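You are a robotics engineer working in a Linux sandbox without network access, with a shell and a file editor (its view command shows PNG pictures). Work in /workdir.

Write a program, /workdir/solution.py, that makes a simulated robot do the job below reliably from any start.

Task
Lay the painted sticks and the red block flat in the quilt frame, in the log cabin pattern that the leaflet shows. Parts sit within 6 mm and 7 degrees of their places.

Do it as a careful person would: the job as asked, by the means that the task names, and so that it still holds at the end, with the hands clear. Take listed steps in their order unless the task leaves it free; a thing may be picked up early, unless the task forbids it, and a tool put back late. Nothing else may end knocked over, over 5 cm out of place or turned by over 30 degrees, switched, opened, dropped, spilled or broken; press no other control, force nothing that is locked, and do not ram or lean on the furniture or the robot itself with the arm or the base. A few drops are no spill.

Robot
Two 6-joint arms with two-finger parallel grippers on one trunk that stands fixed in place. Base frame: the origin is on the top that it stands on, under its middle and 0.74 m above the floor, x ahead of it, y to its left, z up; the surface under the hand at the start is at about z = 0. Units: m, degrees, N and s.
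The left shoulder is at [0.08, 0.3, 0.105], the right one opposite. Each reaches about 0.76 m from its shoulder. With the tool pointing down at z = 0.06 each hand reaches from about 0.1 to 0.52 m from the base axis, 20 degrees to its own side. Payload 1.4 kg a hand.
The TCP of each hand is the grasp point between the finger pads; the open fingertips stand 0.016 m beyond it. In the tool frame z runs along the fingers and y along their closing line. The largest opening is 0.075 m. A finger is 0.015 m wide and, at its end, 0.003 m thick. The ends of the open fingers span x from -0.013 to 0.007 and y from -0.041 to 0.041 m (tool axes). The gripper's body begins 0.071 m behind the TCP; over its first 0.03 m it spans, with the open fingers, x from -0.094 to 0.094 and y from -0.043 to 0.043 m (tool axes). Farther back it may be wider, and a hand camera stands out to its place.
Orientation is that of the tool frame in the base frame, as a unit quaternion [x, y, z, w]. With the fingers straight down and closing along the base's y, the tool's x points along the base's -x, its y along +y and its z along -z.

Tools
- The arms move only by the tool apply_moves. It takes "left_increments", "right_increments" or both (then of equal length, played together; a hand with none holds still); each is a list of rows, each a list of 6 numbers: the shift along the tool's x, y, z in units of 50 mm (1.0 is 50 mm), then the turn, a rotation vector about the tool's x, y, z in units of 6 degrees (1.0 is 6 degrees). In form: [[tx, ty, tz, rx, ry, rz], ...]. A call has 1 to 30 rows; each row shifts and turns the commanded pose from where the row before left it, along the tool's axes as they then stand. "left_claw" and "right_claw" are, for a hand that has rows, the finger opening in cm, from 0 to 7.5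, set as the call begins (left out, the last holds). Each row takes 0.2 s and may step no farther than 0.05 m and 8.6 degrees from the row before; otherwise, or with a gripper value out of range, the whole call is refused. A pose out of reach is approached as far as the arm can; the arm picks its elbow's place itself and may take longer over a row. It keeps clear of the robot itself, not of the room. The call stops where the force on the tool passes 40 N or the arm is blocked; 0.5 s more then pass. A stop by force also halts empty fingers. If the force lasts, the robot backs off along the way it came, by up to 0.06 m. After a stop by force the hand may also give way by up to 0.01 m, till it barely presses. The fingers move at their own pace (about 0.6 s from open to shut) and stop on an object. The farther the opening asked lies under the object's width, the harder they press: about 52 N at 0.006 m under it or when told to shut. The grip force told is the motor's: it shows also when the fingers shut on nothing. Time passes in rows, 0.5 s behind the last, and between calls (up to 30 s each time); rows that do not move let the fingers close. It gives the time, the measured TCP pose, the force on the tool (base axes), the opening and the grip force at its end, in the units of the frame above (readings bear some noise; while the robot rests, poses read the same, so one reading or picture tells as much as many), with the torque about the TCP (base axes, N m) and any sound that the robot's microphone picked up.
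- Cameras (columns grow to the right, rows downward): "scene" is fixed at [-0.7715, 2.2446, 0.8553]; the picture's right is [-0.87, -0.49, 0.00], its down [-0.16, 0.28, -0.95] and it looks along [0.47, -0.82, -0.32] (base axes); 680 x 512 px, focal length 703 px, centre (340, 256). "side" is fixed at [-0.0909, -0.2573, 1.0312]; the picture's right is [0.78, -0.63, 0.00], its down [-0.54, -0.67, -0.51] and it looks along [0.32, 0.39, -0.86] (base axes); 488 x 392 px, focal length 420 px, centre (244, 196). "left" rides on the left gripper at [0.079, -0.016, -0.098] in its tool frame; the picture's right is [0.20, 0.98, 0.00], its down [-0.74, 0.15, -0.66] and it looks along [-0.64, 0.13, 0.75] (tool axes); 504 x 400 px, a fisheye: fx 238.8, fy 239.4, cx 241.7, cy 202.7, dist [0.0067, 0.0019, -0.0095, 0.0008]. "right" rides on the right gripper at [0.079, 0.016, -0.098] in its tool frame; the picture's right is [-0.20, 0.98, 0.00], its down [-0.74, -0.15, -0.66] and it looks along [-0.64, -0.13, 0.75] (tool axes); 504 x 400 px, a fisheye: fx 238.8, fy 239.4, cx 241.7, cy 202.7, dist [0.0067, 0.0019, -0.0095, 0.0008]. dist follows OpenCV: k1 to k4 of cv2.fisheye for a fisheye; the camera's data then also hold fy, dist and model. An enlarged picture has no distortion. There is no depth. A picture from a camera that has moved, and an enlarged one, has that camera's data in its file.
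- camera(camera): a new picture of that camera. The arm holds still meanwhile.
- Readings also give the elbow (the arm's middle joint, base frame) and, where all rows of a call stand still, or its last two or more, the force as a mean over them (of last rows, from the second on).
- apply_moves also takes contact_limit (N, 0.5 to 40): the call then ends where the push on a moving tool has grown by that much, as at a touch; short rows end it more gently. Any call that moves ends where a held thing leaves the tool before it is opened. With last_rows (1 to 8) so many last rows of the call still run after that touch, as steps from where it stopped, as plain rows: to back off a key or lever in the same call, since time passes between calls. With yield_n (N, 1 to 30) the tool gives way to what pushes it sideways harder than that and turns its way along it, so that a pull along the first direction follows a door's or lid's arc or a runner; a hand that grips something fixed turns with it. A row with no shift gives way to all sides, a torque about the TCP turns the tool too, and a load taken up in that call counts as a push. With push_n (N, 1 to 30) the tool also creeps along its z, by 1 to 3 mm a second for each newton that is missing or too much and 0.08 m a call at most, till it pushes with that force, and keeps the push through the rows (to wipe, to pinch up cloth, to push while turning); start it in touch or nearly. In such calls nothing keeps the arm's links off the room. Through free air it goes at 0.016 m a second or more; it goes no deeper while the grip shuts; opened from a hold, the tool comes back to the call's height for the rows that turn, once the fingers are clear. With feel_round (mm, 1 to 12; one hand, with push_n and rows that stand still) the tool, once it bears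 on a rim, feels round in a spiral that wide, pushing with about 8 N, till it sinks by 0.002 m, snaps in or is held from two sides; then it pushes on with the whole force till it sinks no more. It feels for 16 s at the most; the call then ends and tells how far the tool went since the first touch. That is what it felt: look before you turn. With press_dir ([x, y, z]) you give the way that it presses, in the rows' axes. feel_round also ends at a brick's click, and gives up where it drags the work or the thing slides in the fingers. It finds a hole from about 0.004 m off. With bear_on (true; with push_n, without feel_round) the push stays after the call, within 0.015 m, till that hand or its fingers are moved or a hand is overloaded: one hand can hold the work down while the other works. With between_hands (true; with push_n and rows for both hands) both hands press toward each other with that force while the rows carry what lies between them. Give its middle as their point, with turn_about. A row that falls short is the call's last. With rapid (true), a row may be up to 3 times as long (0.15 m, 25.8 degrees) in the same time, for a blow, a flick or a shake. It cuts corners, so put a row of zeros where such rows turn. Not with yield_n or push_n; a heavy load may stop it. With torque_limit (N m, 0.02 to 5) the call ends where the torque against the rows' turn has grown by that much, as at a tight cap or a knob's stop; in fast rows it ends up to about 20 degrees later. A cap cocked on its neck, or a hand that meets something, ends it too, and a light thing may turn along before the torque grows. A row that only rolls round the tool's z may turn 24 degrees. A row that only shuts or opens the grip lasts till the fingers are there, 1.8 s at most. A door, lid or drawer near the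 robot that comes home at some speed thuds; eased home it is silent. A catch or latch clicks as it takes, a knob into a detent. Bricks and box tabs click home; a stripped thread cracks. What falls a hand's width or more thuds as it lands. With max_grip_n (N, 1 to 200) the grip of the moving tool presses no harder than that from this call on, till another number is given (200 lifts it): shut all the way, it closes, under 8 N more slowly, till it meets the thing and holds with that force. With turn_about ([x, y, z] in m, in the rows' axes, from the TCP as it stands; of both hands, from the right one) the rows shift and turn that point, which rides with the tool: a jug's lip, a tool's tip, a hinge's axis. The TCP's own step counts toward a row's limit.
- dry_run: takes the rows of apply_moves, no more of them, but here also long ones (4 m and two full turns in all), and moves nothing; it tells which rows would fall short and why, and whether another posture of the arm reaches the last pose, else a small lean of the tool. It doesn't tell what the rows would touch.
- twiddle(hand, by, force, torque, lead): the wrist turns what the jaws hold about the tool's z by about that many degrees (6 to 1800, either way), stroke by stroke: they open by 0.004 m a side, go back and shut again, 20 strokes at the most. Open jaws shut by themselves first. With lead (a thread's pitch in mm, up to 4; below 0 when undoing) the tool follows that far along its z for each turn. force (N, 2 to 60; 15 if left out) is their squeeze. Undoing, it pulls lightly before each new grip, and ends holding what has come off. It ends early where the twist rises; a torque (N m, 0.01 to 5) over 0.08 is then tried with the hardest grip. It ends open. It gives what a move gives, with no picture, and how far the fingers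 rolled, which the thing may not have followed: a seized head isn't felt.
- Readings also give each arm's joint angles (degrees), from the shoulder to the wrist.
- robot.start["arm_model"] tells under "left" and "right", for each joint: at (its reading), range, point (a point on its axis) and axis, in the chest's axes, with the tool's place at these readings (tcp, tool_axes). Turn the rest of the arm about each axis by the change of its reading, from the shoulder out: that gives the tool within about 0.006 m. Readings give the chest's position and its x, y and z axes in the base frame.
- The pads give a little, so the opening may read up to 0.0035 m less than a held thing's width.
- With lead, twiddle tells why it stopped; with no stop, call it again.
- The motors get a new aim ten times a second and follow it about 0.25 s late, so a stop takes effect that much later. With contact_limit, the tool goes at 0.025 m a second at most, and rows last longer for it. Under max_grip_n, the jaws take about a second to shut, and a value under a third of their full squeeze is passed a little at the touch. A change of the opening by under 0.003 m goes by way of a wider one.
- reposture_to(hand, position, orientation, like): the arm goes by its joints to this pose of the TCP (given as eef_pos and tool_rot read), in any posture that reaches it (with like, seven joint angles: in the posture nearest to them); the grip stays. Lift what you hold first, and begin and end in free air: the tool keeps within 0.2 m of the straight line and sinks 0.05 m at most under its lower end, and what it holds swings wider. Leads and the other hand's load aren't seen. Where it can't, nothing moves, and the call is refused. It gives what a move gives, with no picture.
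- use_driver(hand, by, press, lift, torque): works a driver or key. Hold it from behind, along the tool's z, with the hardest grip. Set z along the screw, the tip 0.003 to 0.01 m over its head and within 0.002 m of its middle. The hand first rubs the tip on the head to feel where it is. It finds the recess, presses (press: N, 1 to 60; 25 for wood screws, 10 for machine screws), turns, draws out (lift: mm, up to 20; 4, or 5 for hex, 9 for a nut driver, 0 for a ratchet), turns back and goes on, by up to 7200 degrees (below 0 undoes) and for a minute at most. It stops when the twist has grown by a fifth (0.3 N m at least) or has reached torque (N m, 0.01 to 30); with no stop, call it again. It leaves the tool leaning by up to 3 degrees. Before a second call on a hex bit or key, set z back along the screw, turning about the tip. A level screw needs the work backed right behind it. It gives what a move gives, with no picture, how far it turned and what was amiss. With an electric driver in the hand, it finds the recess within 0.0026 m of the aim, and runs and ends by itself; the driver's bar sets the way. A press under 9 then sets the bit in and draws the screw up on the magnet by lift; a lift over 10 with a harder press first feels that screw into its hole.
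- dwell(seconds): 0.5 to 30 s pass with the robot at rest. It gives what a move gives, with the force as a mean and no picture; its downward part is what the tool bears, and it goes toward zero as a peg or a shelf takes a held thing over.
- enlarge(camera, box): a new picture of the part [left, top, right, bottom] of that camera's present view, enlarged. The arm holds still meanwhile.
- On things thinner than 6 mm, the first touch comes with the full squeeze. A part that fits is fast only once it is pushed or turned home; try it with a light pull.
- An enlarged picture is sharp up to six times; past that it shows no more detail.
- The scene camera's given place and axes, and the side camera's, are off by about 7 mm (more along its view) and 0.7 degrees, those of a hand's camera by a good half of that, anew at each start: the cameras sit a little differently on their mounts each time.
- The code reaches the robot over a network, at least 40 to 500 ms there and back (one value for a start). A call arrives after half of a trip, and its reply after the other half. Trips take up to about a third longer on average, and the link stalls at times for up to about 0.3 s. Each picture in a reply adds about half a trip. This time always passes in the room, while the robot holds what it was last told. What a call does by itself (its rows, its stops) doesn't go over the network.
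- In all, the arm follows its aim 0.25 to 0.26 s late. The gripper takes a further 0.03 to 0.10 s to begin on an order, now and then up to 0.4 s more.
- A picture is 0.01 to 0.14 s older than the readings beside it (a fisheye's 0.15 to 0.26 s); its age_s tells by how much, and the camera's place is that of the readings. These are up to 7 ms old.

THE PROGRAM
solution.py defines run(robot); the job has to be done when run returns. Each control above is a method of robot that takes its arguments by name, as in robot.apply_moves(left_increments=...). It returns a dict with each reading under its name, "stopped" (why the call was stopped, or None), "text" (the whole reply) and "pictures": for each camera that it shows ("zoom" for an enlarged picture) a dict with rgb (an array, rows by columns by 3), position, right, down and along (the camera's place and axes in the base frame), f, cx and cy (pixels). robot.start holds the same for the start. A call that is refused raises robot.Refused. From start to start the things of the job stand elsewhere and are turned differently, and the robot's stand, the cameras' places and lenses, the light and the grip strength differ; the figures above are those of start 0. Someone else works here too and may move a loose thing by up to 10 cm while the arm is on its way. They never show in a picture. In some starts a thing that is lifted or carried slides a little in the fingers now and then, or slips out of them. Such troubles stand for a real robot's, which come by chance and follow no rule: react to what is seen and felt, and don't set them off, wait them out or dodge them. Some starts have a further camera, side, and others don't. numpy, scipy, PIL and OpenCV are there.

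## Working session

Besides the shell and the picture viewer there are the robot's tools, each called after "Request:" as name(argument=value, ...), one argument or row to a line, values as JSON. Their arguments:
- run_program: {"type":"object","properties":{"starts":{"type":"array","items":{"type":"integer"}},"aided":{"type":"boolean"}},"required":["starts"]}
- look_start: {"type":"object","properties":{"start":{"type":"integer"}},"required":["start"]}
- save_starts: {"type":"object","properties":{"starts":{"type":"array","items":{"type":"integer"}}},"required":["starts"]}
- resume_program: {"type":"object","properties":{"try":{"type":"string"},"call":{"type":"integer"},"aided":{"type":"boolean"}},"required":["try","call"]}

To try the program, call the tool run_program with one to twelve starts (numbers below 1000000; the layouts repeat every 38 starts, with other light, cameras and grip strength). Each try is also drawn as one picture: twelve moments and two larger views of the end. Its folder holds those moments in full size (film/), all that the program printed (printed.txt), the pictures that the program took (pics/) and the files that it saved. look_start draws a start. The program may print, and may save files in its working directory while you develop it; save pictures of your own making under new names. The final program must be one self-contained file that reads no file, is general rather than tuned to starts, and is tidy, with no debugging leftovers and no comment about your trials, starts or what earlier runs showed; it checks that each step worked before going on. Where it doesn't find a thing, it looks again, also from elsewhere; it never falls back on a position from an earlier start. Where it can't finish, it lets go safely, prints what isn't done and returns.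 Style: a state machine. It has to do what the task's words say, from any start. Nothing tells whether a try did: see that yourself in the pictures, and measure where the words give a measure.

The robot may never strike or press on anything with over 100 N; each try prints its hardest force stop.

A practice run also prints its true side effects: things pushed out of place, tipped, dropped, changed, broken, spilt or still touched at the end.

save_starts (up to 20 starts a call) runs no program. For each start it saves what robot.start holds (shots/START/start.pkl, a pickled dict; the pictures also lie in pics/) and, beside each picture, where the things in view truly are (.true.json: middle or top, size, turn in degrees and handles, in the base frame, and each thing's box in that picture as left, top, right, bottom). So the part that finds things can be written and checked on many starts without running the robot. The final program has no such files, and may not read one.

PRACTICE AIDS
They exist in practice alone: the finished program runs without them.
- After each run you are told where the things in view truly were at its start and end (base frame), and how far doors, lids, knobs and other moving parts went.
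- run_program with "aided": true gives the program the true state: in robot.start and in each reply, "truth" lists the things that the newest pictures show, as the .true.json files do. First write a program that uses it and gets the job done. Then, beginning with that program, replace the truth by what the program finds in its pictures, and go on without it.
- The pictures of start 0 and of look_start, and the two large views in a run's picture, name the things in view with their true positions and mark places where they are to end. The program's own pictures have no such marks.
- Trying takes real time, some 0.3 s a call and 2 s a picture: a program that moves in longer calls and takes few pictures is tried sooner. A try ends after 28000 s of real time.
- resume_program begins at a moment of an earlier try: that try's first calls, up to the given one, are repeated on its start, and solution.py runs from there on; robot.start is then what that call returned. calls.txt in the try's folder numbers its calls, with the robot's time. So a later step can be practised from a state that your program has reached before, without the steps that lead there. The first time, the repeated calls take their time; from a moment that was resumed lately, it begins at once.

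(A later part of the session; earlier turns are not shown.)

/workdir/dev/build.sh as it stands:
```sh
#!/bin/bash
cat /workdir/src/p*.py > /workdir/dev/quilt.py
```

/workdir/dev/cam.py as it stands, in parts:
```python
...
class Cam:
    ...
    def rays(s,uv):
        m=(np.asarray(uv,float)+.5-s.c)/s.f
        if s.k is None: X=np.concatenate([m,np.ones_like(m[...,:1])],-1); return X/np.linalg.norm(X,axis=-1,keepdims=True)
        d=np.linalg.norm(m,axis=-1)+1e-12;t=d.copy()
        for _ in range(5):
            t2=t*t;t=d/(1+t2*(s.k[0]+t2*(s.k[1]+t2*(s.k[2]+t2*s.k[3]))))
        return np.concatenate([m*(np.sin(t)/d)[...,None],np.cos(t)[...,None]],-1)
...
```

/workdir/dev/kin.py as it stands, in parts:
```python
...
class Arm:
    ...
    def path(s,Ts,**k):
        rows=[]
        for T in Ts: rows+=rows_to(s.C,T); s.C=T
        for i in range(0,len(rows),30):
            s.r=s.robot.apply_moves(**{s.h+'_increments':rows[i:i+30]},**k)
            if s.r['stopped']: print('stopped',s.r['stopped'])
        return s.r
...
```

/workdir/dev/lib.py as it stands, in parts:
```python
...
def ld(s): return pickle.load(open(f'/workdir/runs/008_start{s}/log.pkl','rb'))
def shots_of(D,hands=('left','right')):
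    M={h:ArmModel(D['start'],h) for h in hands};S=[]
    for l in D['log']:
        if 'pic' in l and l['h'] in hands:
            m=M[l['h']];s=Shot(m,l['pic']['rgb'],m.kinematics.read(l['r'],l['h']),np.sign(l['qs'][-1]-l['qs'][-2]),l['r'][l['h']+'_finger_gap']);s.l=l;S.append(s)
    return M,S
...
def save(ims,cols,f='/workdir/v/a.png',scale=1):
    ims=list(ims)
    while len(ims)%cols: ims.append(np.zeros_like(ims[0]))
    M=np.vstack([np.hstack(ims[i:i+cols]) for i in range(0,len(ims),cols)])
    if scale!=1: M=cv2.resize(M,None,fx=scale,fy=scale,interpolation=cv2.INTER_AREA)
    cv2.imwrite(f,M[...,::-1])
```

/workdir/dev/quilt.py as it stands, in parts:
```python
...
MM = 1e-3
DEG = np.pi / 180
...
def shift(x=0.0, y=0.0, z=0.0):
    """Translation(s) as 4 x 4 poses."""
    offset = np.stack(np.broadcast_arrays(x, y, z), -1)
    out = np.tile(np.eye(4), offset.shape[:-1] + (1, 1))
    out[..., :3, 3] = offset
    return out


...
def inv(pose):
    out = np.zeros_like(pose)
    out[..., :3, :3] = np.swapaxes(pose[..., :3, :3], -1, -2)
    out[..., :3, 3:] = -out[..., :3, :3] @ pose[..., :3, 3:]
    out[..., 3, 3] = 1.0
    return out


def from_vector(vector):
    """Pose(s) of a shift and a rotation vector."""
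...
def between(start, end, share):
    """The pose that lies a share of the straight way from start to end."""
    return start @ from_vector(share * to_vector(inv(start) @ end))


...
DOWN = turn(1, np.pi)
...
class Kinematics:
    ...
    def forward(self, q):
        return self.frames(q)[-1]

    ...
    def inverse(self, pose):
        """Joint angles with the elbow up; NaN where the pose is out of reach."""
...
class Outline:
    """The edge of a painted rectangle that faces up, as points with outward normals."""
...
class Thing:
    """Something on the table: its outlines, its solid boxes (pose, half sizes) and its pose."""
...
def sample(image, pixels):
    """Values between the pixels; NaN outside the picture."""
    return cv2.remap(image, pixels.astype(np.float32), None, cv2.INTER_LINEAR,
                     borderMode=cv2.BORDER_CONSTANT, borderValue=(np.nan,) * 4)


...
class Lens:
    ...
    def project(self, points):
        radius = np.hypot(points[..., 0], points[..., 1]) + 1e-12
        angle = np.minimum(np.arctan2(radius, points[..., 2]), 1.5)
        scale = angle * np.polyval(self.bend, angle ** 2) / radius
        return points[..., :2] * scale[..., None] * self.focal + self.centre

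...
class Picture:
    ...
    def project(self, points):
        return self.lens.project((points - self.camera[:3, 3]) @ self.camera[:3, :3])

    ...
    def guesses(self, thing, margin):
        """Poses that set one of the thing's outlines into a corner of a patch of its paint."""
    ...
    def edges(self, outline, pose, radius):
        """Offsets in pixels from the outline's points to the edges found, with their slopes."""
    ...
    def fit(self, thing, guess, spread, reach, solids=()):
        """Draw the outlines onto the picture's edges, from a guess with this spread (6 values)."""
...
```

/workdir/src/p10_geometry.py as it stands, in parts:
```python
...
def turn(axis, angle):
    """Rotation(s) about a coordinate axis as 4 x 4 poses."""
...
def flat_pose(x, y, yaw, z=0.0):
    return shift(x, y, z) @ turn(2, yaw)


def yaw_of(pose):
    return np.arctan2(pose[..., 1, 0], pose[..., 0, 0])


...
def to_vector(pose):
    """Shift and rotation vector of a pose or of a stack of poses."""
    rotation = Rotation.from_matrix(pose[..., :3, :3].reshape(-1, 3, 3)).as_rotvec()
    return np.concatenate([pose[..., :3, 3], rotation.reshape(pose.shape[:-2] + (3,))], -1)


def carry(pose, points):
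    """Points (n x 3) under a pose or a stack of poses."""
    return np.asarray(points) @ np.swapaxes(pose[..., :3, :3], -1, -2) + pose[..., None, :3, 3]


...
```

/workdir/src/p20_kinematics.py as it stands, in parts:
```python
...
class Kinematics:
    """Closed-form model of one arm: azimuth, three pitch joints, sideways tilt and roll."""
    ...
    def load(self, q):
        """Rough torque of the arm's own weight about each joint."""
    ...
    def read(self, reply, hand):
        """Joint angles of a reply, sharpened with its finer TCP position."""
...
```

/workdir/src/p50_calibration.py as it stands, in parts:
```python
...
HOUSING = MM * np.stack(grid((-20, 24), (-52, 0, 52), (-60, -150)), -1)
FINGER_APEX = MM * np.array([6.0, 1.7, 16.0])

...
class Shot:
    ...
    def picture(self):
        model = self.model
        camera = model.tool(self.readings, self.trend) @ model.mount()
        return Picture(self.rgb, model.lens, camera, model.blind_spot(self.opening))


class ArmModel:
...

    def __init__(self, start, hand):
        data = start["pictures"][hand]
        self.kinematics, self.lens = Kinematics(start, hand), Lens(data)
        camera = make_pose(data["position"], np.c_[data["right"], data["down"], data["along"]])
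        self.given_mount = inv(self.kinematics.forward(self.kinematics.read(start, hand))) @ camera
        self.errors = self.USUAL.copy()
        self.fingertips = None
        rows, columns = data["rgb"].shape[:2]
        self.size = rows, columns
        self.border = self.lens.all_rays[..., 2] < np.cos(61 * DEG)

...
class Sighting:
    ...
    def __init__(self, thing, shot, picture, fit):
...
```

```bash
cd /workdir && python3 - <<'E'
s=open('src/p50_calibration.py').read()
s=s.replace("MM * np.array([6.0, 1.7, 16.0])","MM * np.array([5.3, 1.7, 13.2])")
a=s.index("    USUAL =");b=s.index("    def __init__(self, start, hand)")
s=s[:a]+'''    USUAL = np.r_[np.zeros(12), DEG * np.array([0, 0.04, 0.04, 0.3, 0.45, 0]),
                  DEG * np.array([0.14, 0.04, 0.03, 0.03, 0.06, 0.14]), 0, 0, -3.5 * MM, 0, -0.85 * DEG]
    SPREAD = np.r_[DEG * np.array([0.7, 0.6, 1.2, 2.2, 2.2, 2.4]), [2.5 * MM] * 3, [0.3 * DEG] * 3,
                   DEG * np.array([0.01, 0.05, 0.2, 0.2, 0.3, 0.01]), [0.07 * DEG] * 6,
                   MM * np.array([7, 3, 2.5]), [0.25 * DEG] * 2]

'''+s[b:]
open('src/p50_calibration.py','w').write(s)
E
dev/build.sh; cd dev; cat > t17.py <<'E'
from lib import *
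CAL=pickle.load(open('cal_true2.pkl','rb'))
D=ld(1);M,S=shots_of(D)
for h,m in M.items(): m.errors,m.fingertips=CAL[1][h]
def up(i,box,k):
    x0,y0,x1,y1=box;I=cv2.resize(S[i].rgb[y0:y1,x0:x1],None,fx=k,fy=k,interpolation=cv2.INTER_CUBIC)
    return I
def bird(i,z,x0,x1,y0,y1,r=.001):
    p=S[i].picture();X,Y=np.meshgrid(np.arange(x1,x0,-r),np.arange(y1,y0,-r),indexing='ij')
    return cv2.remap(S[i].rgb,p.project(np.stack([X,Y,0*X+z],-1)).astype(np.float32),None,cv2.INTER_CUBIC)
if __name__=='__main__':
    a=bird(2,.012,.1,.5,.1,.5,.0008);b=bird(3,.012,.1,.5,.1,.5,.0008)
    top=np.hstack([a,b,cv2.resize(S[2].rgb[0:130,100:230],a.shape[1::-1],interpolation=cv2.INTER_CUBIC)])
    bot=np.hstack([S[5].rgb,S[6].rgb,S[21].rgb])
    cv2.imwrite('../v/a.png',np.vstack([np.pad(top,((0,0),(0,bot.shape[1]-top.shape[1]),(0,0))),bot])[...,::-1]);print(top.shape)
E
python3 t17.py
```

```text
(500, 1500, 3)
```

View /workdir/v/a.png

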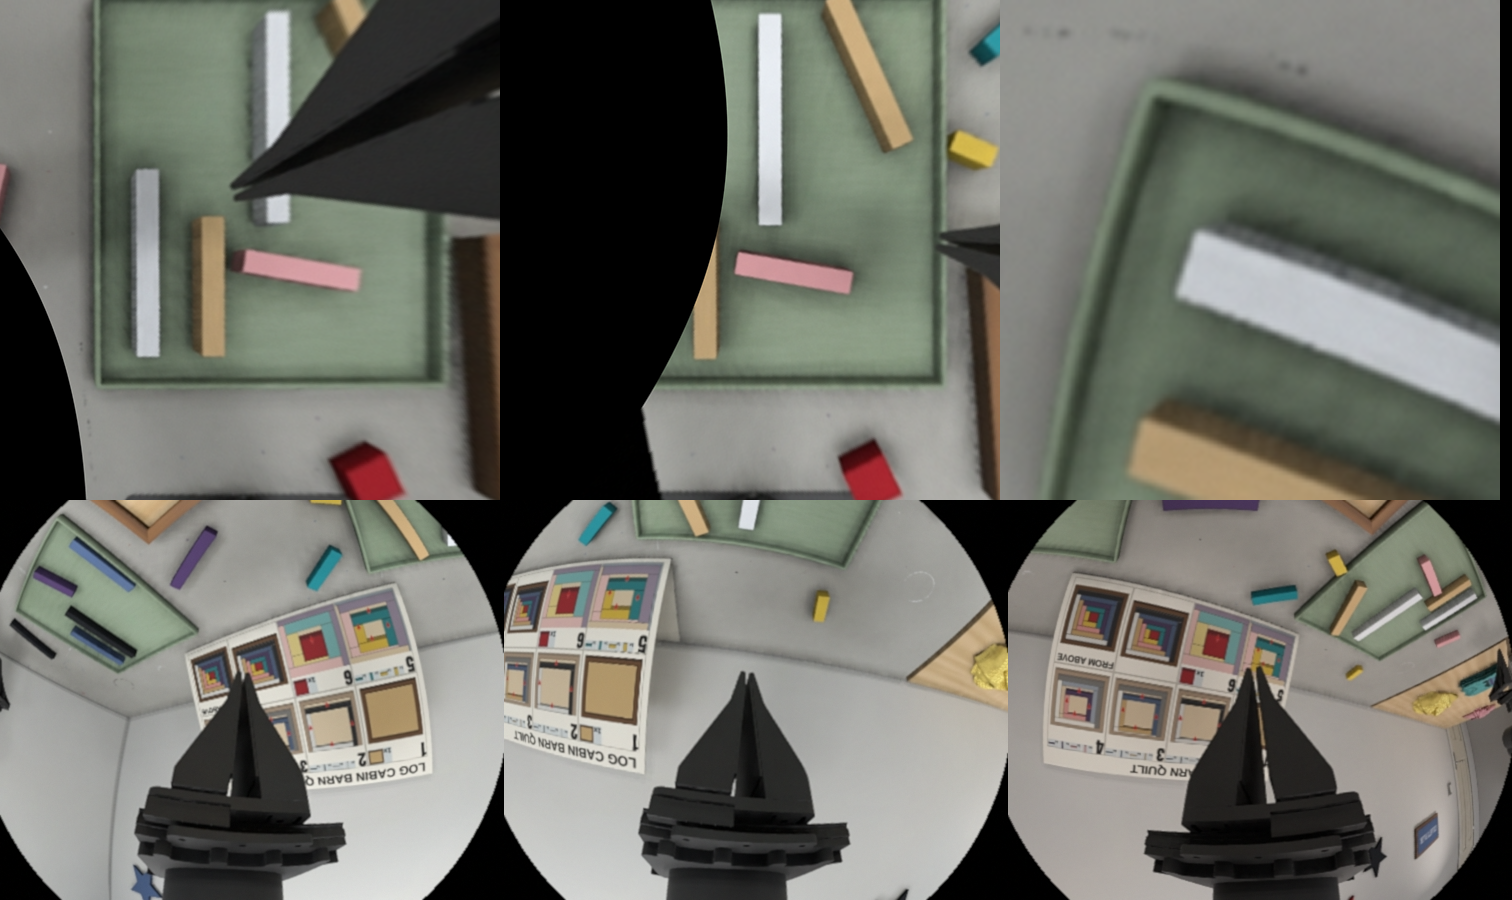

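```bash
cd /workdir/dev; cat > t18.py <<'E'
from t17 import *
def tri(obs):
    A=np.zeros((3,3));b=np.zeros(3)
    for i,u in obs:
        p=S[i].picture();d=p.camera[:3,:3]@p.lens.rays(np.array(u,float));Q=np.eye(3)-np.outer(d,d);A+=Q;b+=Q@p.camera[:3,3]
    return np.linalg.solve(A,b)*1e3
def onz(i,u):
    p=S[i].picture();d=p.camera[:3,:3]@p.lens.rays(np.array(u,float));return (p.camera[:3,3]-d*p.camera[2,3]/d[2])*1e3
print('bot+y',tri([(5,(397,85)),(6,(167,59)),(21,(291,133))]),'top+y',tri([(5,(433,273)),(6,(140,272))]),'bot-y',tri([(5,(186,152)),(21,(66,74))]),'rear',onz(6,(176,140)))
ims=[]
for s in (1,7,22,28,14,2):
    D=ld(s);M,S=shots_of(D)
    for h,m in M.items(): m.errors,m.fingertips=CAL[s][h]
    X,Y=np.meshgrid(np.arange(.85,-.1,-.0035),np.arange(1.0,-1.0,-.0035),indexing='ij');P=np.stack([X,Y,0*X+.012],-1);best=np.zeros(X.shape);I=np.zeros(X.shape+(3,),np.float32)
    for x in S:
        if x.l['h']=='right' and s in (2,): continue
        p=x.picture();c=sample(p.colours,p.project(P));q=np.where(np.isfinite(c[...,0]),p.camera[2,3]/np.linalg.norm(P-p.camera[:3,3],axis=-1)**2,0);k=q>best;I[k]=c[k];best[k]=q[k]
    I=np.clip(I*140,0,255).astype(np.uint8)
    for v in np.arange(-1,1,.1): I[:6,int((1-v)/.0035)-1]=(255,0,0)
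    for v in np.arange(0,.85,.1): I[int((.85-v)/.0035),:6]=(255,0,0)
    ims.append(I)
save(ims,2)
E
python3 t18.py
```

```text
bot+y [547.68 190.34   5.53] top+y [684.42 192.11 266.75] bot-y [ 552.55 -226.94    4.45] rear [738.47 191.02   0.  ]
```

View /workdir/v/a.png

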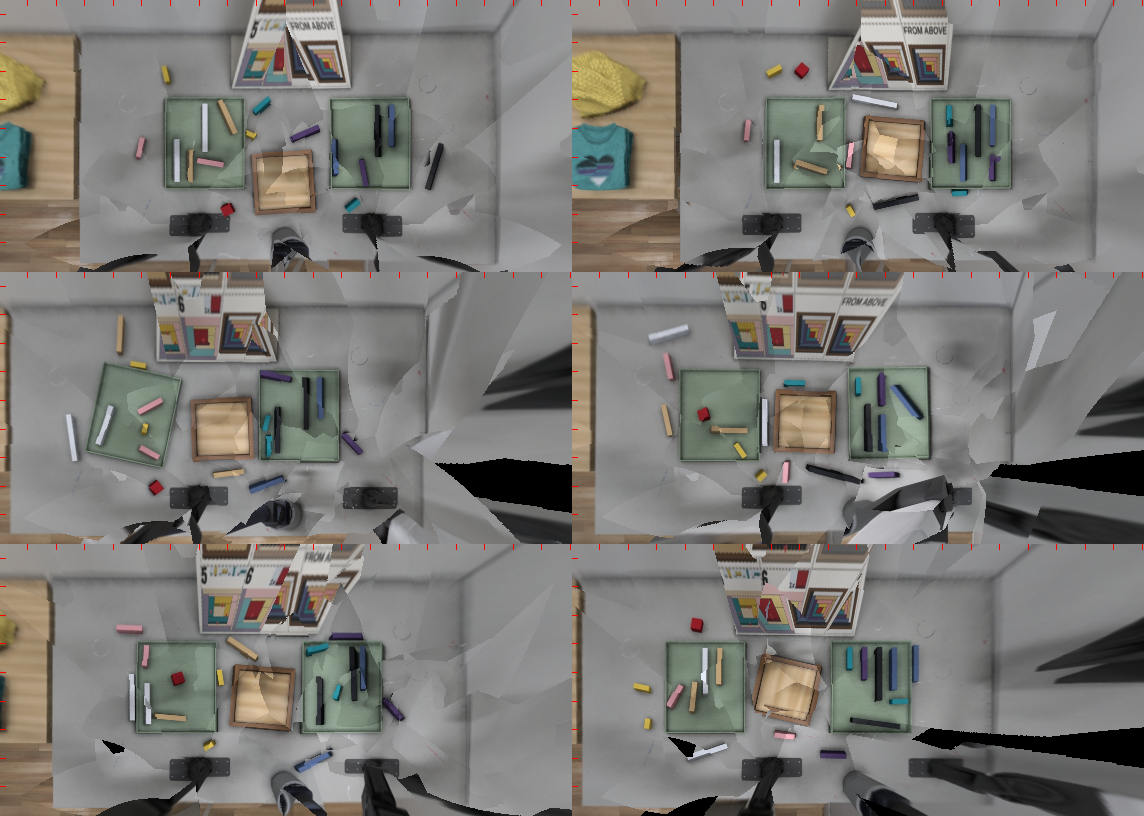

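```bash
cd /workdir/dev; cat > t19.py <<'E'
from lib import *
CAL=pickle.load(open('cal_true2.pkl','rb'))
rows=[]
for s in (1,7,22,28,14,2):
    D=ld(s);M,S=shots_of(D)
    for h,m in M.items(): m.errors,m.fingertips=CAL[s][h]
    T=Thing('tray',[Outline(.156,.14,.012,'green')],[]);E={}
    for x in S:
        if x.l['h']=='right' and s in (2,): continue
        p=x.picture()
        for sc,g in p.guesses(T,6*MM):
            if sc<.15 or np.linalg.norm(g[:3,3]-p.camera[:3,3])>.42: continue
            f=p.fit(T,g,[.01,.01,.0005,.05*DEG,.05*DEG,4*DEG],10)
            if f.support.sum()<1.2: continue
            off,sl,vis=p.edges(T.outlines[0],f.pose,3);o=T.outlines[0];ok=vis&(np.abs(off)<2.5)
            E.setdefault((x.l['h'],int(f.pose[1,3]//.25 if 0 else round(f.pose[1,3]/.3))),[]).append((f.pose,off[ok],sl[ok],o.normals[ok],o.points[ok],p.camera))
    for k,v in E.items():
        if len(v)<4: continue
        A=[];b=[];P0=v[0][0]
        for pose,off,sl,N,P,cam in v:
            d=to_vector(inv(P0)@pose);fl=1
            if abs(d[5])>1: pose=pose@turn(2,np.pi);d=to_vector(inv(P0)@pose);fl=-1
            J=sl[:,[0,1,5]]*[fl,fl,1];A.append(np.c_[J,sl[:,0]*N[:,0],sl[:,1]*N[:,1],sl[:,2]]);b.append(off+J@d[[0,1,5]])
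        A=np.vstack(A);b=np.concatenate(b);w=np.ones(len(b))
        for it in range(8): x=np.linalg.solve(A.T@(A*w[:,None])+np.eye(6),A.T@(w*b));w=1/(1+((b-A@x)/.5)**2)
        print(s,k,len(v),P0[:2,3],(yaw_of(P0)/DEG).round(),x[3:]*1e3+[156,140,12],np.median(np.abs(b-A@x)).round(2))
def poly(t): return carry(flat_pose(*t['centre'][:2],t['yaw']*DEG),np.array([(1,1,0),(-1,1,0),(-1,-1,0),(1,-1,0)])*t['size']/2)[:,:2].astype(np.float32)
G=[];LAY={}
for s in range(38):
    T={}
    for f in glob.glob(f'../shots/{s}/pics/*.true.json'):
        X=json.load(open(f));T.update({t['name']:t for t in (X if isinstance(X,list) else X['things'])})
    LAY[s]=T;P={n:poly(t) for n,t in T.items()}
    for a in P:
        d=min(min(-cv2.pointPolygonTest(P[u]*1e3,tuple(map(float,c*1e3)),True) for u,v in ((a,b),(b,a)) for c in P[v]) for b in P if b!=a);G.append(d)
print(np.percentile(G,[0,1,5,10,25,50]));pickle.dump(LAY,open('lay.pkl','wb'))
E
python3 t19.py
```

```text
1 ('left', 1) 5 [0.35 0.28] 0.0 [157.74 139.3   14.19] 0.4
7 ('right', -1) 4 [ 0.35 -0.39] 0.0 [154.76 138.45  13.55] 0.98
28 ('right', 0) 11 [ 0.34 -0.09] 91.0 [155.16 136.27  14.42] 1.14
14 ('right', -1) 4 [ 0.36 -0.19] -0.0 [161.04 139.22  13.  ] 0.17
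[10.74 12.57 16.4  18.72 27.46 40.4 ]
```

```bash
cd /workdir/dev; cat > t20.py <<'E'
from lib import *
ALL=[]
for s in (0,1,2,7,11,12,14,18,22,28,33,37):
    D=ld(s)
    for h in ('left','right'):
        if h=='right' and s not in (1,7,14,22,28): continue
        k=Kinematics(D['start'],h);L=[l for l in D['log'] if l.get('h')==h and 'pic' in l]
        q=np.array([l['q'] for l in L]);m=np.array([l['qs'][-1] for l in L]);d=q[1:]-q[:-1];e=(q-m)[1:];g=k.load(q[1:]);ok=(np.abs(e).max(1)<2.5*DEG)[:,None]&(np.abs(d)>3*DEG)
        ALL.append((s,h,d/DEG,e/DEG,g,ok))
for j in range(6):
    A=[];b=[];per=[]
    for s,h,d,e,g,ok in ALL:
        k=ok[:,j];sg=np.sign(d[k,j]);A.append(np.c_[sg,np.ones(k.sum()),g[k,j],sg*np.abs(g[k,j])]);b.append(e[k,j]);per.append(np.mean(e[k,j]*sg))
    X=np.vstack(A);y=np.concatenate(b);x=np.linalg.lstsq(X,y,rcond=None)[0]
    print(j,'coef',x,'res %.2f'%np.std(y-X@x),'load',X[:,2].min().round(1),X[:,2].max().round(1),'per-arm res %.2f'%np.std(np.concatenate([bb-a[:,:3]@np.linalg.lstsq(a[:,:3],bb,rcond=None)[0] for a,bb in zip(A,b)])),np.array(per))
E
python3 t20.py
```

```text
0 coef [0.27 0.02 0.   0.  ] res 0.21 load 0.0 0.0 per-arm res 0.18 [0.25 0.31 0.3  0.14 0.33 0.25 0.27 0.2  0.29  nan 0.27 0.33  nan 0.32  nan 0.18 0.25]
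1 coef [ 0.19 -0.09 -0.01  0.06] res 0.26 load 1.5 10.0 per-arm res 0.20 [0.3  0.69 0.47 0.44 0.76 0.57 0.56 0.58 0.79  nan 0.55 0.52  nan 0.8   nan 0.56 0.55]
2 coef [-0.3   0.27 -0.08  0.17] res 0.42 load 4.7 5.7 per-arm res 0.32 [0.55 0.48 0.41 0.61 0.39 0.58 0.48 0.69 0.87  nan 0.7  0.5   nan 0.88  nan 0.49 0.58]
3 coef [ 0.41  0.04 -0.03 -0.05] res 0.31 load -0.3 0.6 per-arm res 0.23 [0.54 0.31 0.42 0.33 0.33 0.36 0.29 0.44 0.48  nan 0.52 0.3   nan 0.52  nan 0.31 0.37]
4 coef [ 0.36 -0.02 -0.05  1.22] res 0.12 load -0.2 0.2 per-arm res 0.08 [0.36 0.47 0.47 0.45 0.49 0.48 0.39 0.47 0.43  nan 0.36 0.55  nan 0.47  nan 0.43 0.49]
5 coef [0.47 0.01 0.   0.  ] res 0.19 load 0.0 0.0 per-arm res 0.16 [0.43 0.33 0.44 0.47 0.64 0.49 0.46 0.5  0.48  nan 0.4  0.55  nan 0.44  nan 0.49 0.48]
numpy/_core/fromnumeric.py:3860: RuntimeWarning: Mean of empty slice.
  return _methods._mean(a, axis=axis, dtype=dtype,
numpy/_core/_methods.py:144: RuntimeWarning: invalid value encountered in scalar divide
  ret = ret.dtype.type(ret / rcount)
```

```bash
cd /workdir && cat > solution.py <<'E'
import sys,os,time,pickle
sys.path.insert(0,'/workdir/dev')
from quilt import *
def run(robot):
    log=[];num=int(os.getcwd().split('start')[-1]);rng=np.random.default_rng(num);h='left';k=Kinematics(robot.start,h)
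    aim=k.read(robot.start,h);C=k.forward(aim)
    robot.reposture_to(hand=h,position=C[:3,3].tolist(),orientation=Rotation.from_matrix(C[:3,:3]).as_quat().tolist())
    def send(path):
        nonlocal aim
        T=k.forward(np.vstack([aim,path]));v=to_vector(inv(T[:-1])@T[1:])/([.05]*3+[6*DEG]*3);aim=path[-1]
        r=robot.apply_moves(left_increments=v.tolist());return k.read(r,h),r
    LAG=np.array([.27,.6,.6,.4,.45,.47])*DEG
    for base in range(3):
        P=shift(*k.base)@turn(2,rng.uniform(.2,.6))@shift([.2,.3,.4][base],0,.09)@DOWN@turn(2,rng.uniform(-1.5,1.5))
        q=k.inverse(P);m,r=send(aim+(q-aim)*np.linspace(0,1,30)[1:,None])
        for i in range(40):
            size=rng.choice([.0015,.005,.02]);n=rng.choice([1,2,4,8]);now=k.forward(m)
            tgt=between(now,P,size/.04)@from_vector(np.r_[rng.normal(0,size/1.7,3),rng.normal(0,size*3,3)]);qt=k.inverse(tgt)
            if not np.isfinite(qt).all() or n==1 and size>.01: continue
            t=np.linspace(0,1,n+1)[1:,None];s=1-(1-t)**2;d=qt-m;a0=aim
            m2,r=send(m+d*s+LAG*np.clip(d/(.05*DEG),-1,1));e=dict(base=base,size=size,n=n,m0=m,qt=qt,a0=a0,aim=aim,m=m2,force=r['left_wrist_force'],clock=r['clock'])
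            if i%8==0: e['later']=k.read(robot.dwell(seconds=1),h)
            log.append(e);m=m2
    pickle.dump(dict(start=robot.start,log=log),open('log.pkl','wb'))
E
```

```text
(no output)
```

Request:
run_program(
  starts=[1,7,9,13],
)

```text
start 1: the program crashed; ended at 160 s after 105 calls; force stops 0; side effects: none; picture: runs/009_start1/film.png
truly, at the start (base frame, m): quilt frame middle [0.213, 0.009, 0.01], turned 94.0 degrees; red block middle [0.117, 0.205, 0.009], turned -154.0 degrees; short yellow stick middle [0.38, 0.125, 0.009], turned 66.0 degrees; long yellow stick middle [0.589, 0.42, 0.009], turned -167.0 degrees; short teal stick middle [0.133, -0.233, 0.009], turned 130.0 degrees; long teal stick middle [0.482, 0.085, 0.009], turned 132.0 degrees; short pink stick middle [0.334, 0.51, 0.009], turned -14.0 degrees; long pink stick middle [0.284, 0.267, 0.014], turned -100.0 degrees; short purple stick middle [0.249, -0.271, 0.014], turned -169.0 degrees; long purple stick middle [0.384, -0.065, 0.009], turned 113.0 degrees; short beige stick middle [0.272, 0.335, 0.014], turned 0.0 degrees; long beige stick middle [0.439, 0.209, 0.014], turned -156.0 degrees; short blue stick middle [0.3, -0.17, 0.014], turned 1.0 degrees; long blue stick middle [0.41, -0.37, 0.014], turned 0.0 degrees; short white stick middle [0.29, 0.385, 0.014], turned 0.0 degrees; long white stick middle [0.401, 0.285, 0.014], turned 0.0 degrees
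truly, at the end (base frame, m): quilt frame middle [0.213, 0.009, 0.01], turned 94.0 degrees; red block middle [0.117, 0.205, 0.009], turned -154.0 degrees; short yellow stick middle [0.38, 0.125, 0.009], turned 66.0 degrees; long yellow stick middle [0.589, 0.42, 0.009], turned -167.0 degrees; short teal stick middle [0.133, -0.233, 0.009], turned 130.0 degrees; long teal stick middle [0.482, 0.085, 0.009], turned 132.0 degrees; short pink stick middle [0.334, 0.51, 0.009], turned -14.0 degrees; long pink stick middle [0.284, 0.267, 0.014], turned -100.0 degrees; short purple stick middle [0.249, -0.271, 0.014], turned -169.0 degrees; long purple stick middle [0.384, -0.065, 0.009], turned 113.0 degrees; short beige stick middle [0.272, 0.335, 0.014], turned 0.0 degrees; long beige stick middle [0.439, 0.209, 0.014], turned -156.0 degrees; short blue stick middle [0.3, -0.17, 0.014], turned 1.0 degrees; long blue stick middle [0.41, -0.37, 0.014], turned 0.0 degrees; short white stick middle [0.29, 0.385, 0.014], turned 0.0 degrees; long white stick middle [0.401, 0.285, 0.014], turned 0.0 degrees
Traceback (most recent call last):
  File "solution.py", line 21, in run
    m2,r=send(m+d*s+LAG*np.clip(d/(.05*DEG),-1,1));e=dict(base=base,size=size,n=n,m0=m,qt=qt,a0=a0,aim=aim,m=m2,force=r['left_wrist_force'],clock=r['clock'])
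         ~~~~^^^^^^^^^^^^^^^^^^^^^^^^^^^^^^^^^^^^^
  File "solution.py", line 11, in send
    r=robot.apply_moves(left_increments=v.tolist());return k.read(r,h),r
Refused: row 1 steps farther than a row can; nothing moved

start 7: the program crashed; ended at 191 s after 123 calls; force stops 0; side effects: none; picture: runs/009_start7/film.png
truly, at the start (base frame, m): quilt frame middle [0.33, -0.121, 0.01], turned -95.0 degrees; red block middle [0.606, 0.2, 0.009], turned -41.0 degrees; short yellow stick middle [0.114, 0.026, 0.009], turned 31.0 degrees; long yellow stick middle [0.603, 0.297, 0.009], turned 118.0 degrees; short teal stick middle [0.176, -0.355, 0.009], turned -88.0 degrees; long teal stick middle [0.446, -0.32, 0.014], turned 0.0 degrees; short pink stick middle [0.392, 0.388, 0.009], turned -6.0 degrees; long pink stick middle [0.308, 0.029, 0.009], turned -6.0 degrees; short purple stick middle [0.263, -0.47, 0.014], turned 0.0 degrees; long purple stick middle [0.333, -0.327, 0.014], turned 0.0 degrees; short beige stick middle [0.258, 0.176, 0.014], turned 71.0 degrees; long beige stick middle [0.419, 0.135, 0.014], turned 0.0 degrees; short blue stick middle [0.281, -0.37, 0.014], turned 0.0 degrees; long blue stick middle [0.41, -0.47, 0.014], turned 0.0 degrees; short white stick middle [0.29, 0.285, 0.014], turned 0.0 degrees; long white stick middle [0.495, -0.057, 0.009], turned -101.0 degrees
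truly, at the end (base frame, m): quilt frame middle [0.33, -0.121, 0.01], turned -95.0 degrees; red block middle [0.606, 0.2, 0.009], turned -41.0 degrees; short yellow stick middle [0.114, 0.026, 0.009], turned 31.0 degrees; long yellow stick middle [0.603, 0.297, 0.009], turned 118.0 degrees; short teal stick middle [0.176, -0.355, 0.009], turned -88.0 degrees; long teal stick middle [0.446, -0.32, 0.014], turned 0.0 degrees; short pink stick middle [0.392, 0.388, 0.009], turned -6.0 degrees; long pink stick middle [0.308, 0.029, 0.009], turned -6.0 degrees; short purple stick middle [0.263, -0.47, 0.014], turned 0.0 degrees; long purple stick middle [0.333, -0.327, 0.014], turned 0.0 degrees; short beige stick middle [0.258, 0.176, 0.014], turned 71.0 degrees; long beige stick middle [0.419, 0.135, 0.014], turned 0.0 degrees; short blue stick middle [0.281, -0.37, 0.014], turned 0.0 degrees; long blue stick middle [0.41, -0.47, 0.014], turned 0.0 degrees; short white stick middle [0.29, 0.285, 0.014], turned 0.0 degrees; long white stick middle [0.495, -0.057, 0.009], turned -101.0 degrees
Traceback (most recent call last):
  File "solution.py", line 21, in run
    m2,r=send(m+d*s+LAG*np.clip(d/(.05*DEG),-1,1));e=dict(base=base,size=size,n=n,m0=m,qt=qt,a0=a0,aim=aim,m=m2,force=r['left_wrist_force'],clock=r['clock'])
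         ~~~~^^^^^^^^^^^^^^^^^^^^^^^^^^^^^^^^^^^^^
  File "solution.py", line 11, in send
    r=robot.apply_moves(left_increments=v.tolist());return k.read(r,h),r
Refused: row 1 steps farther than a row can; nothing moved

start 9: the program ran to its end; ended at 241 s after 128 calls; force stops 0; side effects: none; picture: runs/009_start9/film.png
truly, at the start (base frame, m): quilt frame middle [0.313, 0.086, 0.01], turned -88.0 degrees; red block middle [0.397, 0.475, 0.014], turned 88.0 degrees; short yellow stick middle [0.197, 0.226, 0.009], turned -16.0 degrees; long yellow stick middle [0.45, 0.461, 0.014], turned 75.0 degrees; short teal stick middle [0.23, -0.122, 0.014], turned -95.0 degrees; long teal stick middle [0.479, 0.01, 0.009], turned -16.0 degrees; short pink stick middle [0.232, 0.303, 0.014], turned 90.0 degrees; long pink stick middle [0.263, 0.624, 0.009], turned 56.0 degrees; short purple stick middle [0.071, -0.056, 0.009], turned 85.0 degrees; long purple stick middle [0.399, -0.122, 0.014], turned 24.0 degrees; short beige stick middle [0.272, 0.435, 0.014], turned 0.0 degrees; long beige stick middle [0.388, 0.302, 0.014], turned 152.0 degrees; short blue stick middle [0.295, -0.192, 0.014], turned -171.0 degrees; long blue stick middle [0.411, -0.293, 0.014], turned 0.0 degrees; short white stick middle [0.29, 0.485, 0.014], turned 0.0 degrees; long white stick middle [0.377, 0.378, 0.014], turned -177.0 degrees
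truly, at the end (base frame, m): quilt frame middle [0.313, 0.086, 0.01], turned -88.0 degrees; red block middle [0.397, 0.475, 0.014], turned 88.0 degrees; short yellow stick middle [0.197, 0.226, 0.009], turned -16.0 degrees; long yellow stick middle [0.45, 0.461, 0.014], turned 75.0 degrees; short teal stick middle [0.23, -0.122, 0.014], turned -95.0 degrees; long teal stick middle [0.479, 0.01, 0.009], turned -16.0 degrees; short pink stick middle [0.232, 0.303, 0.014], turned 90.0 degrees; long pink stick middle [0.263, 0.624, 0.009], turned 56.0 degrees; short purple stick middle [0.071, -0.056, 0.009], turned 85.0 degrees; long purple stick middle [0.399, -0.122, 0.014], turned 24.0 degrees; short beige stick middle [0.272, 0.435, 0.014], turned 0.0 degrees; long beige stick middle [0.388, 0.302, 0.014], turned 152.0 degrees; short blue stick middle [0.295, -0.192, 0.014], turned -171.0 degrees; long blue stick middle [0.411, -0.293, 0.014], turned 0.0 degrees; short white stick middle [0.29, 0.485, 0.014], turned 0.0 degrees; long white stick middle [0.377, 0.378, 0.014], turned -177.0 degrees

start 13: the program ran to its end; ended at 220 s after 124 calls; force stops 0; side effects: none; picture: runs/009_start13/film.png
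truly, at the start (base frame, m): quilt frame middle [0.217, 0.103, 0.01], turned 93.0 degrees; red block middle [0.493, 0.137, 0.009], turned 54.0 degrees; short yellow stick middle [0.433, 0.037, 0.009], turned 40.0 degrees; long yellow stick middle [0.399, 0.577, 0.009], turned -92.0 degrees; short teal stick middle [0.265, -0.288, 0.014], turned 85.0 degrees; long teal stick middle [0.305, -0.066, 0.014], turned -174.0 degrees; short pink stick middle [0.309, 0.288, 0.014], turned 142.0 degrees; long pink stick middle [0.428, 0.444, 0.014], turned 143.0 degrees; short purple stick middle [0.186, -0.16, 0.009], turned 90.0 degrees; long purple stick middle [0.435, -0.165, 0.014], turned -1.0 degrees; short beige stick middle [0.415, 0.283, 0.014], turned -156.0 degrees; long beige stick middle [0.291, 0.566, 0.009], turned -1.0 degrees; short blue stick middle [0.288, -0.163, 0.014], turned -1.0 degrees; long blue stick middle [0.416, -0.264, 0.014], turned -1.0 degrees; short white stick middle [0.29, 0.485, 0.014], turned 0.0 degrees; long white stick middle [0.401, 0.385, 0.014], turned 0.0 degrees
truly, at the end (base frame, m): quilt frame middle [0.217, 0.103, 0.01], turned 93.0 degrees; red block middle [0.493, 0.137, 0.009], turned 54.0 degrees; short yellow stick middle [0.433, 0.037, 0.009], turned 40.0 degrees; long yellow stick middle [0.399, 0.577, 0.009], turned -92.0 degrees; short teal stick middle [0.265, -0.288, 0.014], turned 85.0 degrees; long teal stick middle [0.305, -0.066, 0.014], turned -174.0 degrees; short pink stick middle [0.309, 0.288, 0.014], turned 142.0 degrees; long pink stick middle [0.428, 0.444, 0.014], turned 143.0 degrees; short purple stick middle [0.186, -0.16, 0.009], turned 90.0 degrees; long purple stick middle [0.435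, -0.165, 0.014], turned -1.0 degrees; short beige stick middle [0.415, 0.283, 0.014], turned -156.0 degrees; long beige stick middle [0.291, 0.566, 0.009], turned -1.0 degrees; short blue stick middle [0.288, -0.163, 0.014], turned -1.0 degrees; long blue stick middle [0.416, -0.264, 0.014], turned -1.0 degrees; short white stick middle [0.29, 0.485, 0.014], turned 0.0 degrees; long white stick middle [0.401, 0.385, 0.014], turned 0.0 degrees
```

```bash
cd /workdir/dev; cat > t21.py <<'E'
from lib import *
for s in (9,13):
    D=pickle.load(open(f'../runs/009_start{s}/log.pkl','rb'));k=Kinematics(D['start'],'left');L=D['log']
    g=lambda n:np.array([l[n] for l in L])
    m0,qt,aim,m,n,size,base=(g(x) for x in ('m0','qt','aim','m','n','size','base'));d=(qt-m0)/DEG;lag=(aim-m)/DEG
    print('start',s,'creep',np.std([(l['later']-l['m'])/DEG for l in L if 'later' in l],0))
    for b in range(3):
        K=base==b;print(' base',b,'load',k.load(m[K]).mean(0),'up',np.array([np.mean(lag[K&(d[:,j]>.3),j]) for j in range(6)]),'down',np.array([np.mean(lag[K&(d[:,j]<-.3),j]) for j in range(6)]))
    res=np.zeros_like(lag)
    for b in range(3):
        for j in range(6):
            for sg in (1,-1):
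                K=(base==b)&(d[:,j]*sg>0);res[K,j]=(lag[K,j]-np.mean(lag[K&(np.abs(d[:,j])>.3),j]))*sg
    for nn in (1,2,4,8):
        K=(n==nn);print(' n',nn,'mean',np.array([np.mean(res[K&(np.abs(d[:,j])>.1),j]) for j in range(6)]),'sd',np.array([np.std(res[K&(np.abs(d[:,j])>.1),j]) for j in range(6)]),'tcp',np.sqrt(np.mean((k.forward(m[K])-k.forward(qt[K]))[:,:3,3]**2,0))*1e3)
    for sz in (.0015,.005,.02):
        K=size==sz;print(' size',sz,'mean',np.array([np.mean(res[K&(np.abs(d[:,j])>.1),j]) for j in range(6)]),'sd',np.array([np.std(res[K&(np.abs(d[:,j])>.1),j]) for j in range(6)]),'tcp',np.sqrt(np.mean((k.forward(m[K])-k.forward(qt[K]))[:,:3,3]**2,0))*1e3)
    print(np.diff(g('clock'))[:12],n[1:13])
E
python3 t21.py 2>/dev/null
```

```text
start 9 creep [0.01 0.01 0.03 0.02 0.01 0.03]
 base 0 load [ 0.    4.04  4.92 -0.08 -0.03  0.  ] up [0.39 0.49 0.36 0.52 0.54 0.39] down [-0.3  -0.51 -0.74 -0.33 -0.28 -0.44]
 base 1 load [ 0.    6.19  4.99  0.   -0.    0.  ] up [0.42 0.63 0.35 0.58 0.66 0.48] down [-0.23 -0.57 -0.84 -0.35 -0.15 -0.34]
 base 2 load [ 0.   10.32  5.04 -0.02  0.01  0.  ] up [ 0.41  1.36 -0.6   1.62  0.61  0.34] down [-0.23 -0.37 -2.24  0.57 -0.22 -0.62]
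 n 1 mean [-0.05  0.02  0.15  0.02 -0.01 -0.04] sd [0.14 0.21 0.35 0.48 0.14 0.19] tcp [1.11 0.91 2.66]
 n 2 mean [ 0.02  0.   -0.12 -0.21 -0.   -0.08] sd [0.12 0.44 0.87 0.8  0.14 0.23] tcp [0.88 0.83 2.19]
 n 4 mean [-0.04 -0.1  -0.03  0.14 -0.03  0.07] sd [0.12 0.54 1.07 0.81 0.15 0.2 ] tcp [1.09 0.66 2.96]
 n 8 mean [-0.11 -0.08 -0.04  0.02 -0.05  0.02] sd [0.12 0.48 0.96 0.86 0.14 0.19] tcp [1.06 0.73 2.89]
 size 0.0015 mean [-0.08 -0.18 -0.27 -0.17 -0.03 -0.  ] sd [0.12 0.31 0.69 0.63 0.15 0.19] tcp [1.01 0.8  2.57]
 size 0.005 mean [-0.05 -0.08 -0.04 -0.05 -0.05 -0.02] sd [0.13 0.39 0.83 0.84 0.15 0.25] tcp [1.05 0.79 3.04]
 size 0.02 mean [ 0.03  0.22  0.37  0.21  0.03 -0.02] sd [0.11 0.59 1.11 0.88 0.12 0.19] tcp [0.98 0.75 1.95]
[3.3 1.3 2.5 1.4 2.5 2.6 1.1 1.2 3.3 1.7 1.8 1.7] [2 2 8 2 8 8 1 1 2 4 4 4]
start 13 creep [0.01 0.01 0.03 0.01 0.02 0.  ]
 base 0 load [ 0.    4.13  4.86 -0.12  0.03  0.  ] up [0.35 0.48 0.49 0.52 0.43 0.3 ] down [-0.23 -0.63 -0.74 -0.32 -0.4  -0.36]
 base 1 load [ 0.    6.84  5.02  0.01 -0.03  0.  ] up [0.31 0.63 0.41 0.54 0.38 0.29] down [-0.25 -0.73 -0.74 -0.2  -0.41 -0.4 ]
 base 2 load [ 0.   10.6   5.08  0.03  0.03  0.  ] up [ 0.37  1.72 -0.56  3.94  0.61  0.99] down [-0.24 -0.47 -3.58 -0.34 -0.35  0.16]
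 n 1 mean [-0.02 -0.32 -0.62 -0.47 -0.14 -0.  ] sd [0.11 0.52 1.45 1.08 0.2  0.41] tcp [2.19 1.02 0.93]
 n 2 mean [-0.05 -0.11 -0.59 -0.45 -0.09 -0.05] sd [0.11 0.48 2.28 1.74 0.15 0.49] tcp [2.2  0.68 6.89]
 n 4 mean [-0.02 -0.18 -0.53 -0.14 -0.01 -0.04] sd [0.1  0.75 2.27 1.67 0.23 0.75] tcp [3.28 0.86 5.74]
 n 8 mean [-0.01  0.47  1.09  0.47  0.08  0.04] sd [0.11 1.67 3.85 3.46 0.29 0.75] tcp [3.71 1.06 5.87]
 size 0.0015 mean [-0.08 -0.15 -0.59 -0.22 -0.09  0.04] sd [0.1  0.49 2.44 1.72 0.18 0.57] tcp [1.96 0.89 7.51]
 size 0.005 mean [-0.   -0.28 -0.73 -0.73 -0.05 -0.14] sd [0.1  0.61 1.45 1.38 0.22 0.54] tcp [3.29 0.76 1.71]
 size 0.02 mean [-0.    0.46  1.15  0.78  0.07  0.08] sd [0.11 1.59 3.88 3.31 0.28 0.81] tcp [3.67 1.06 6.57]
[4.3 1.6 2.4 1.6 1.6 2.5 1.2 2.4 3.  1.6 1.6 1.3] [8 4 8 4 4 8 2 8 2 4 4 2]
```

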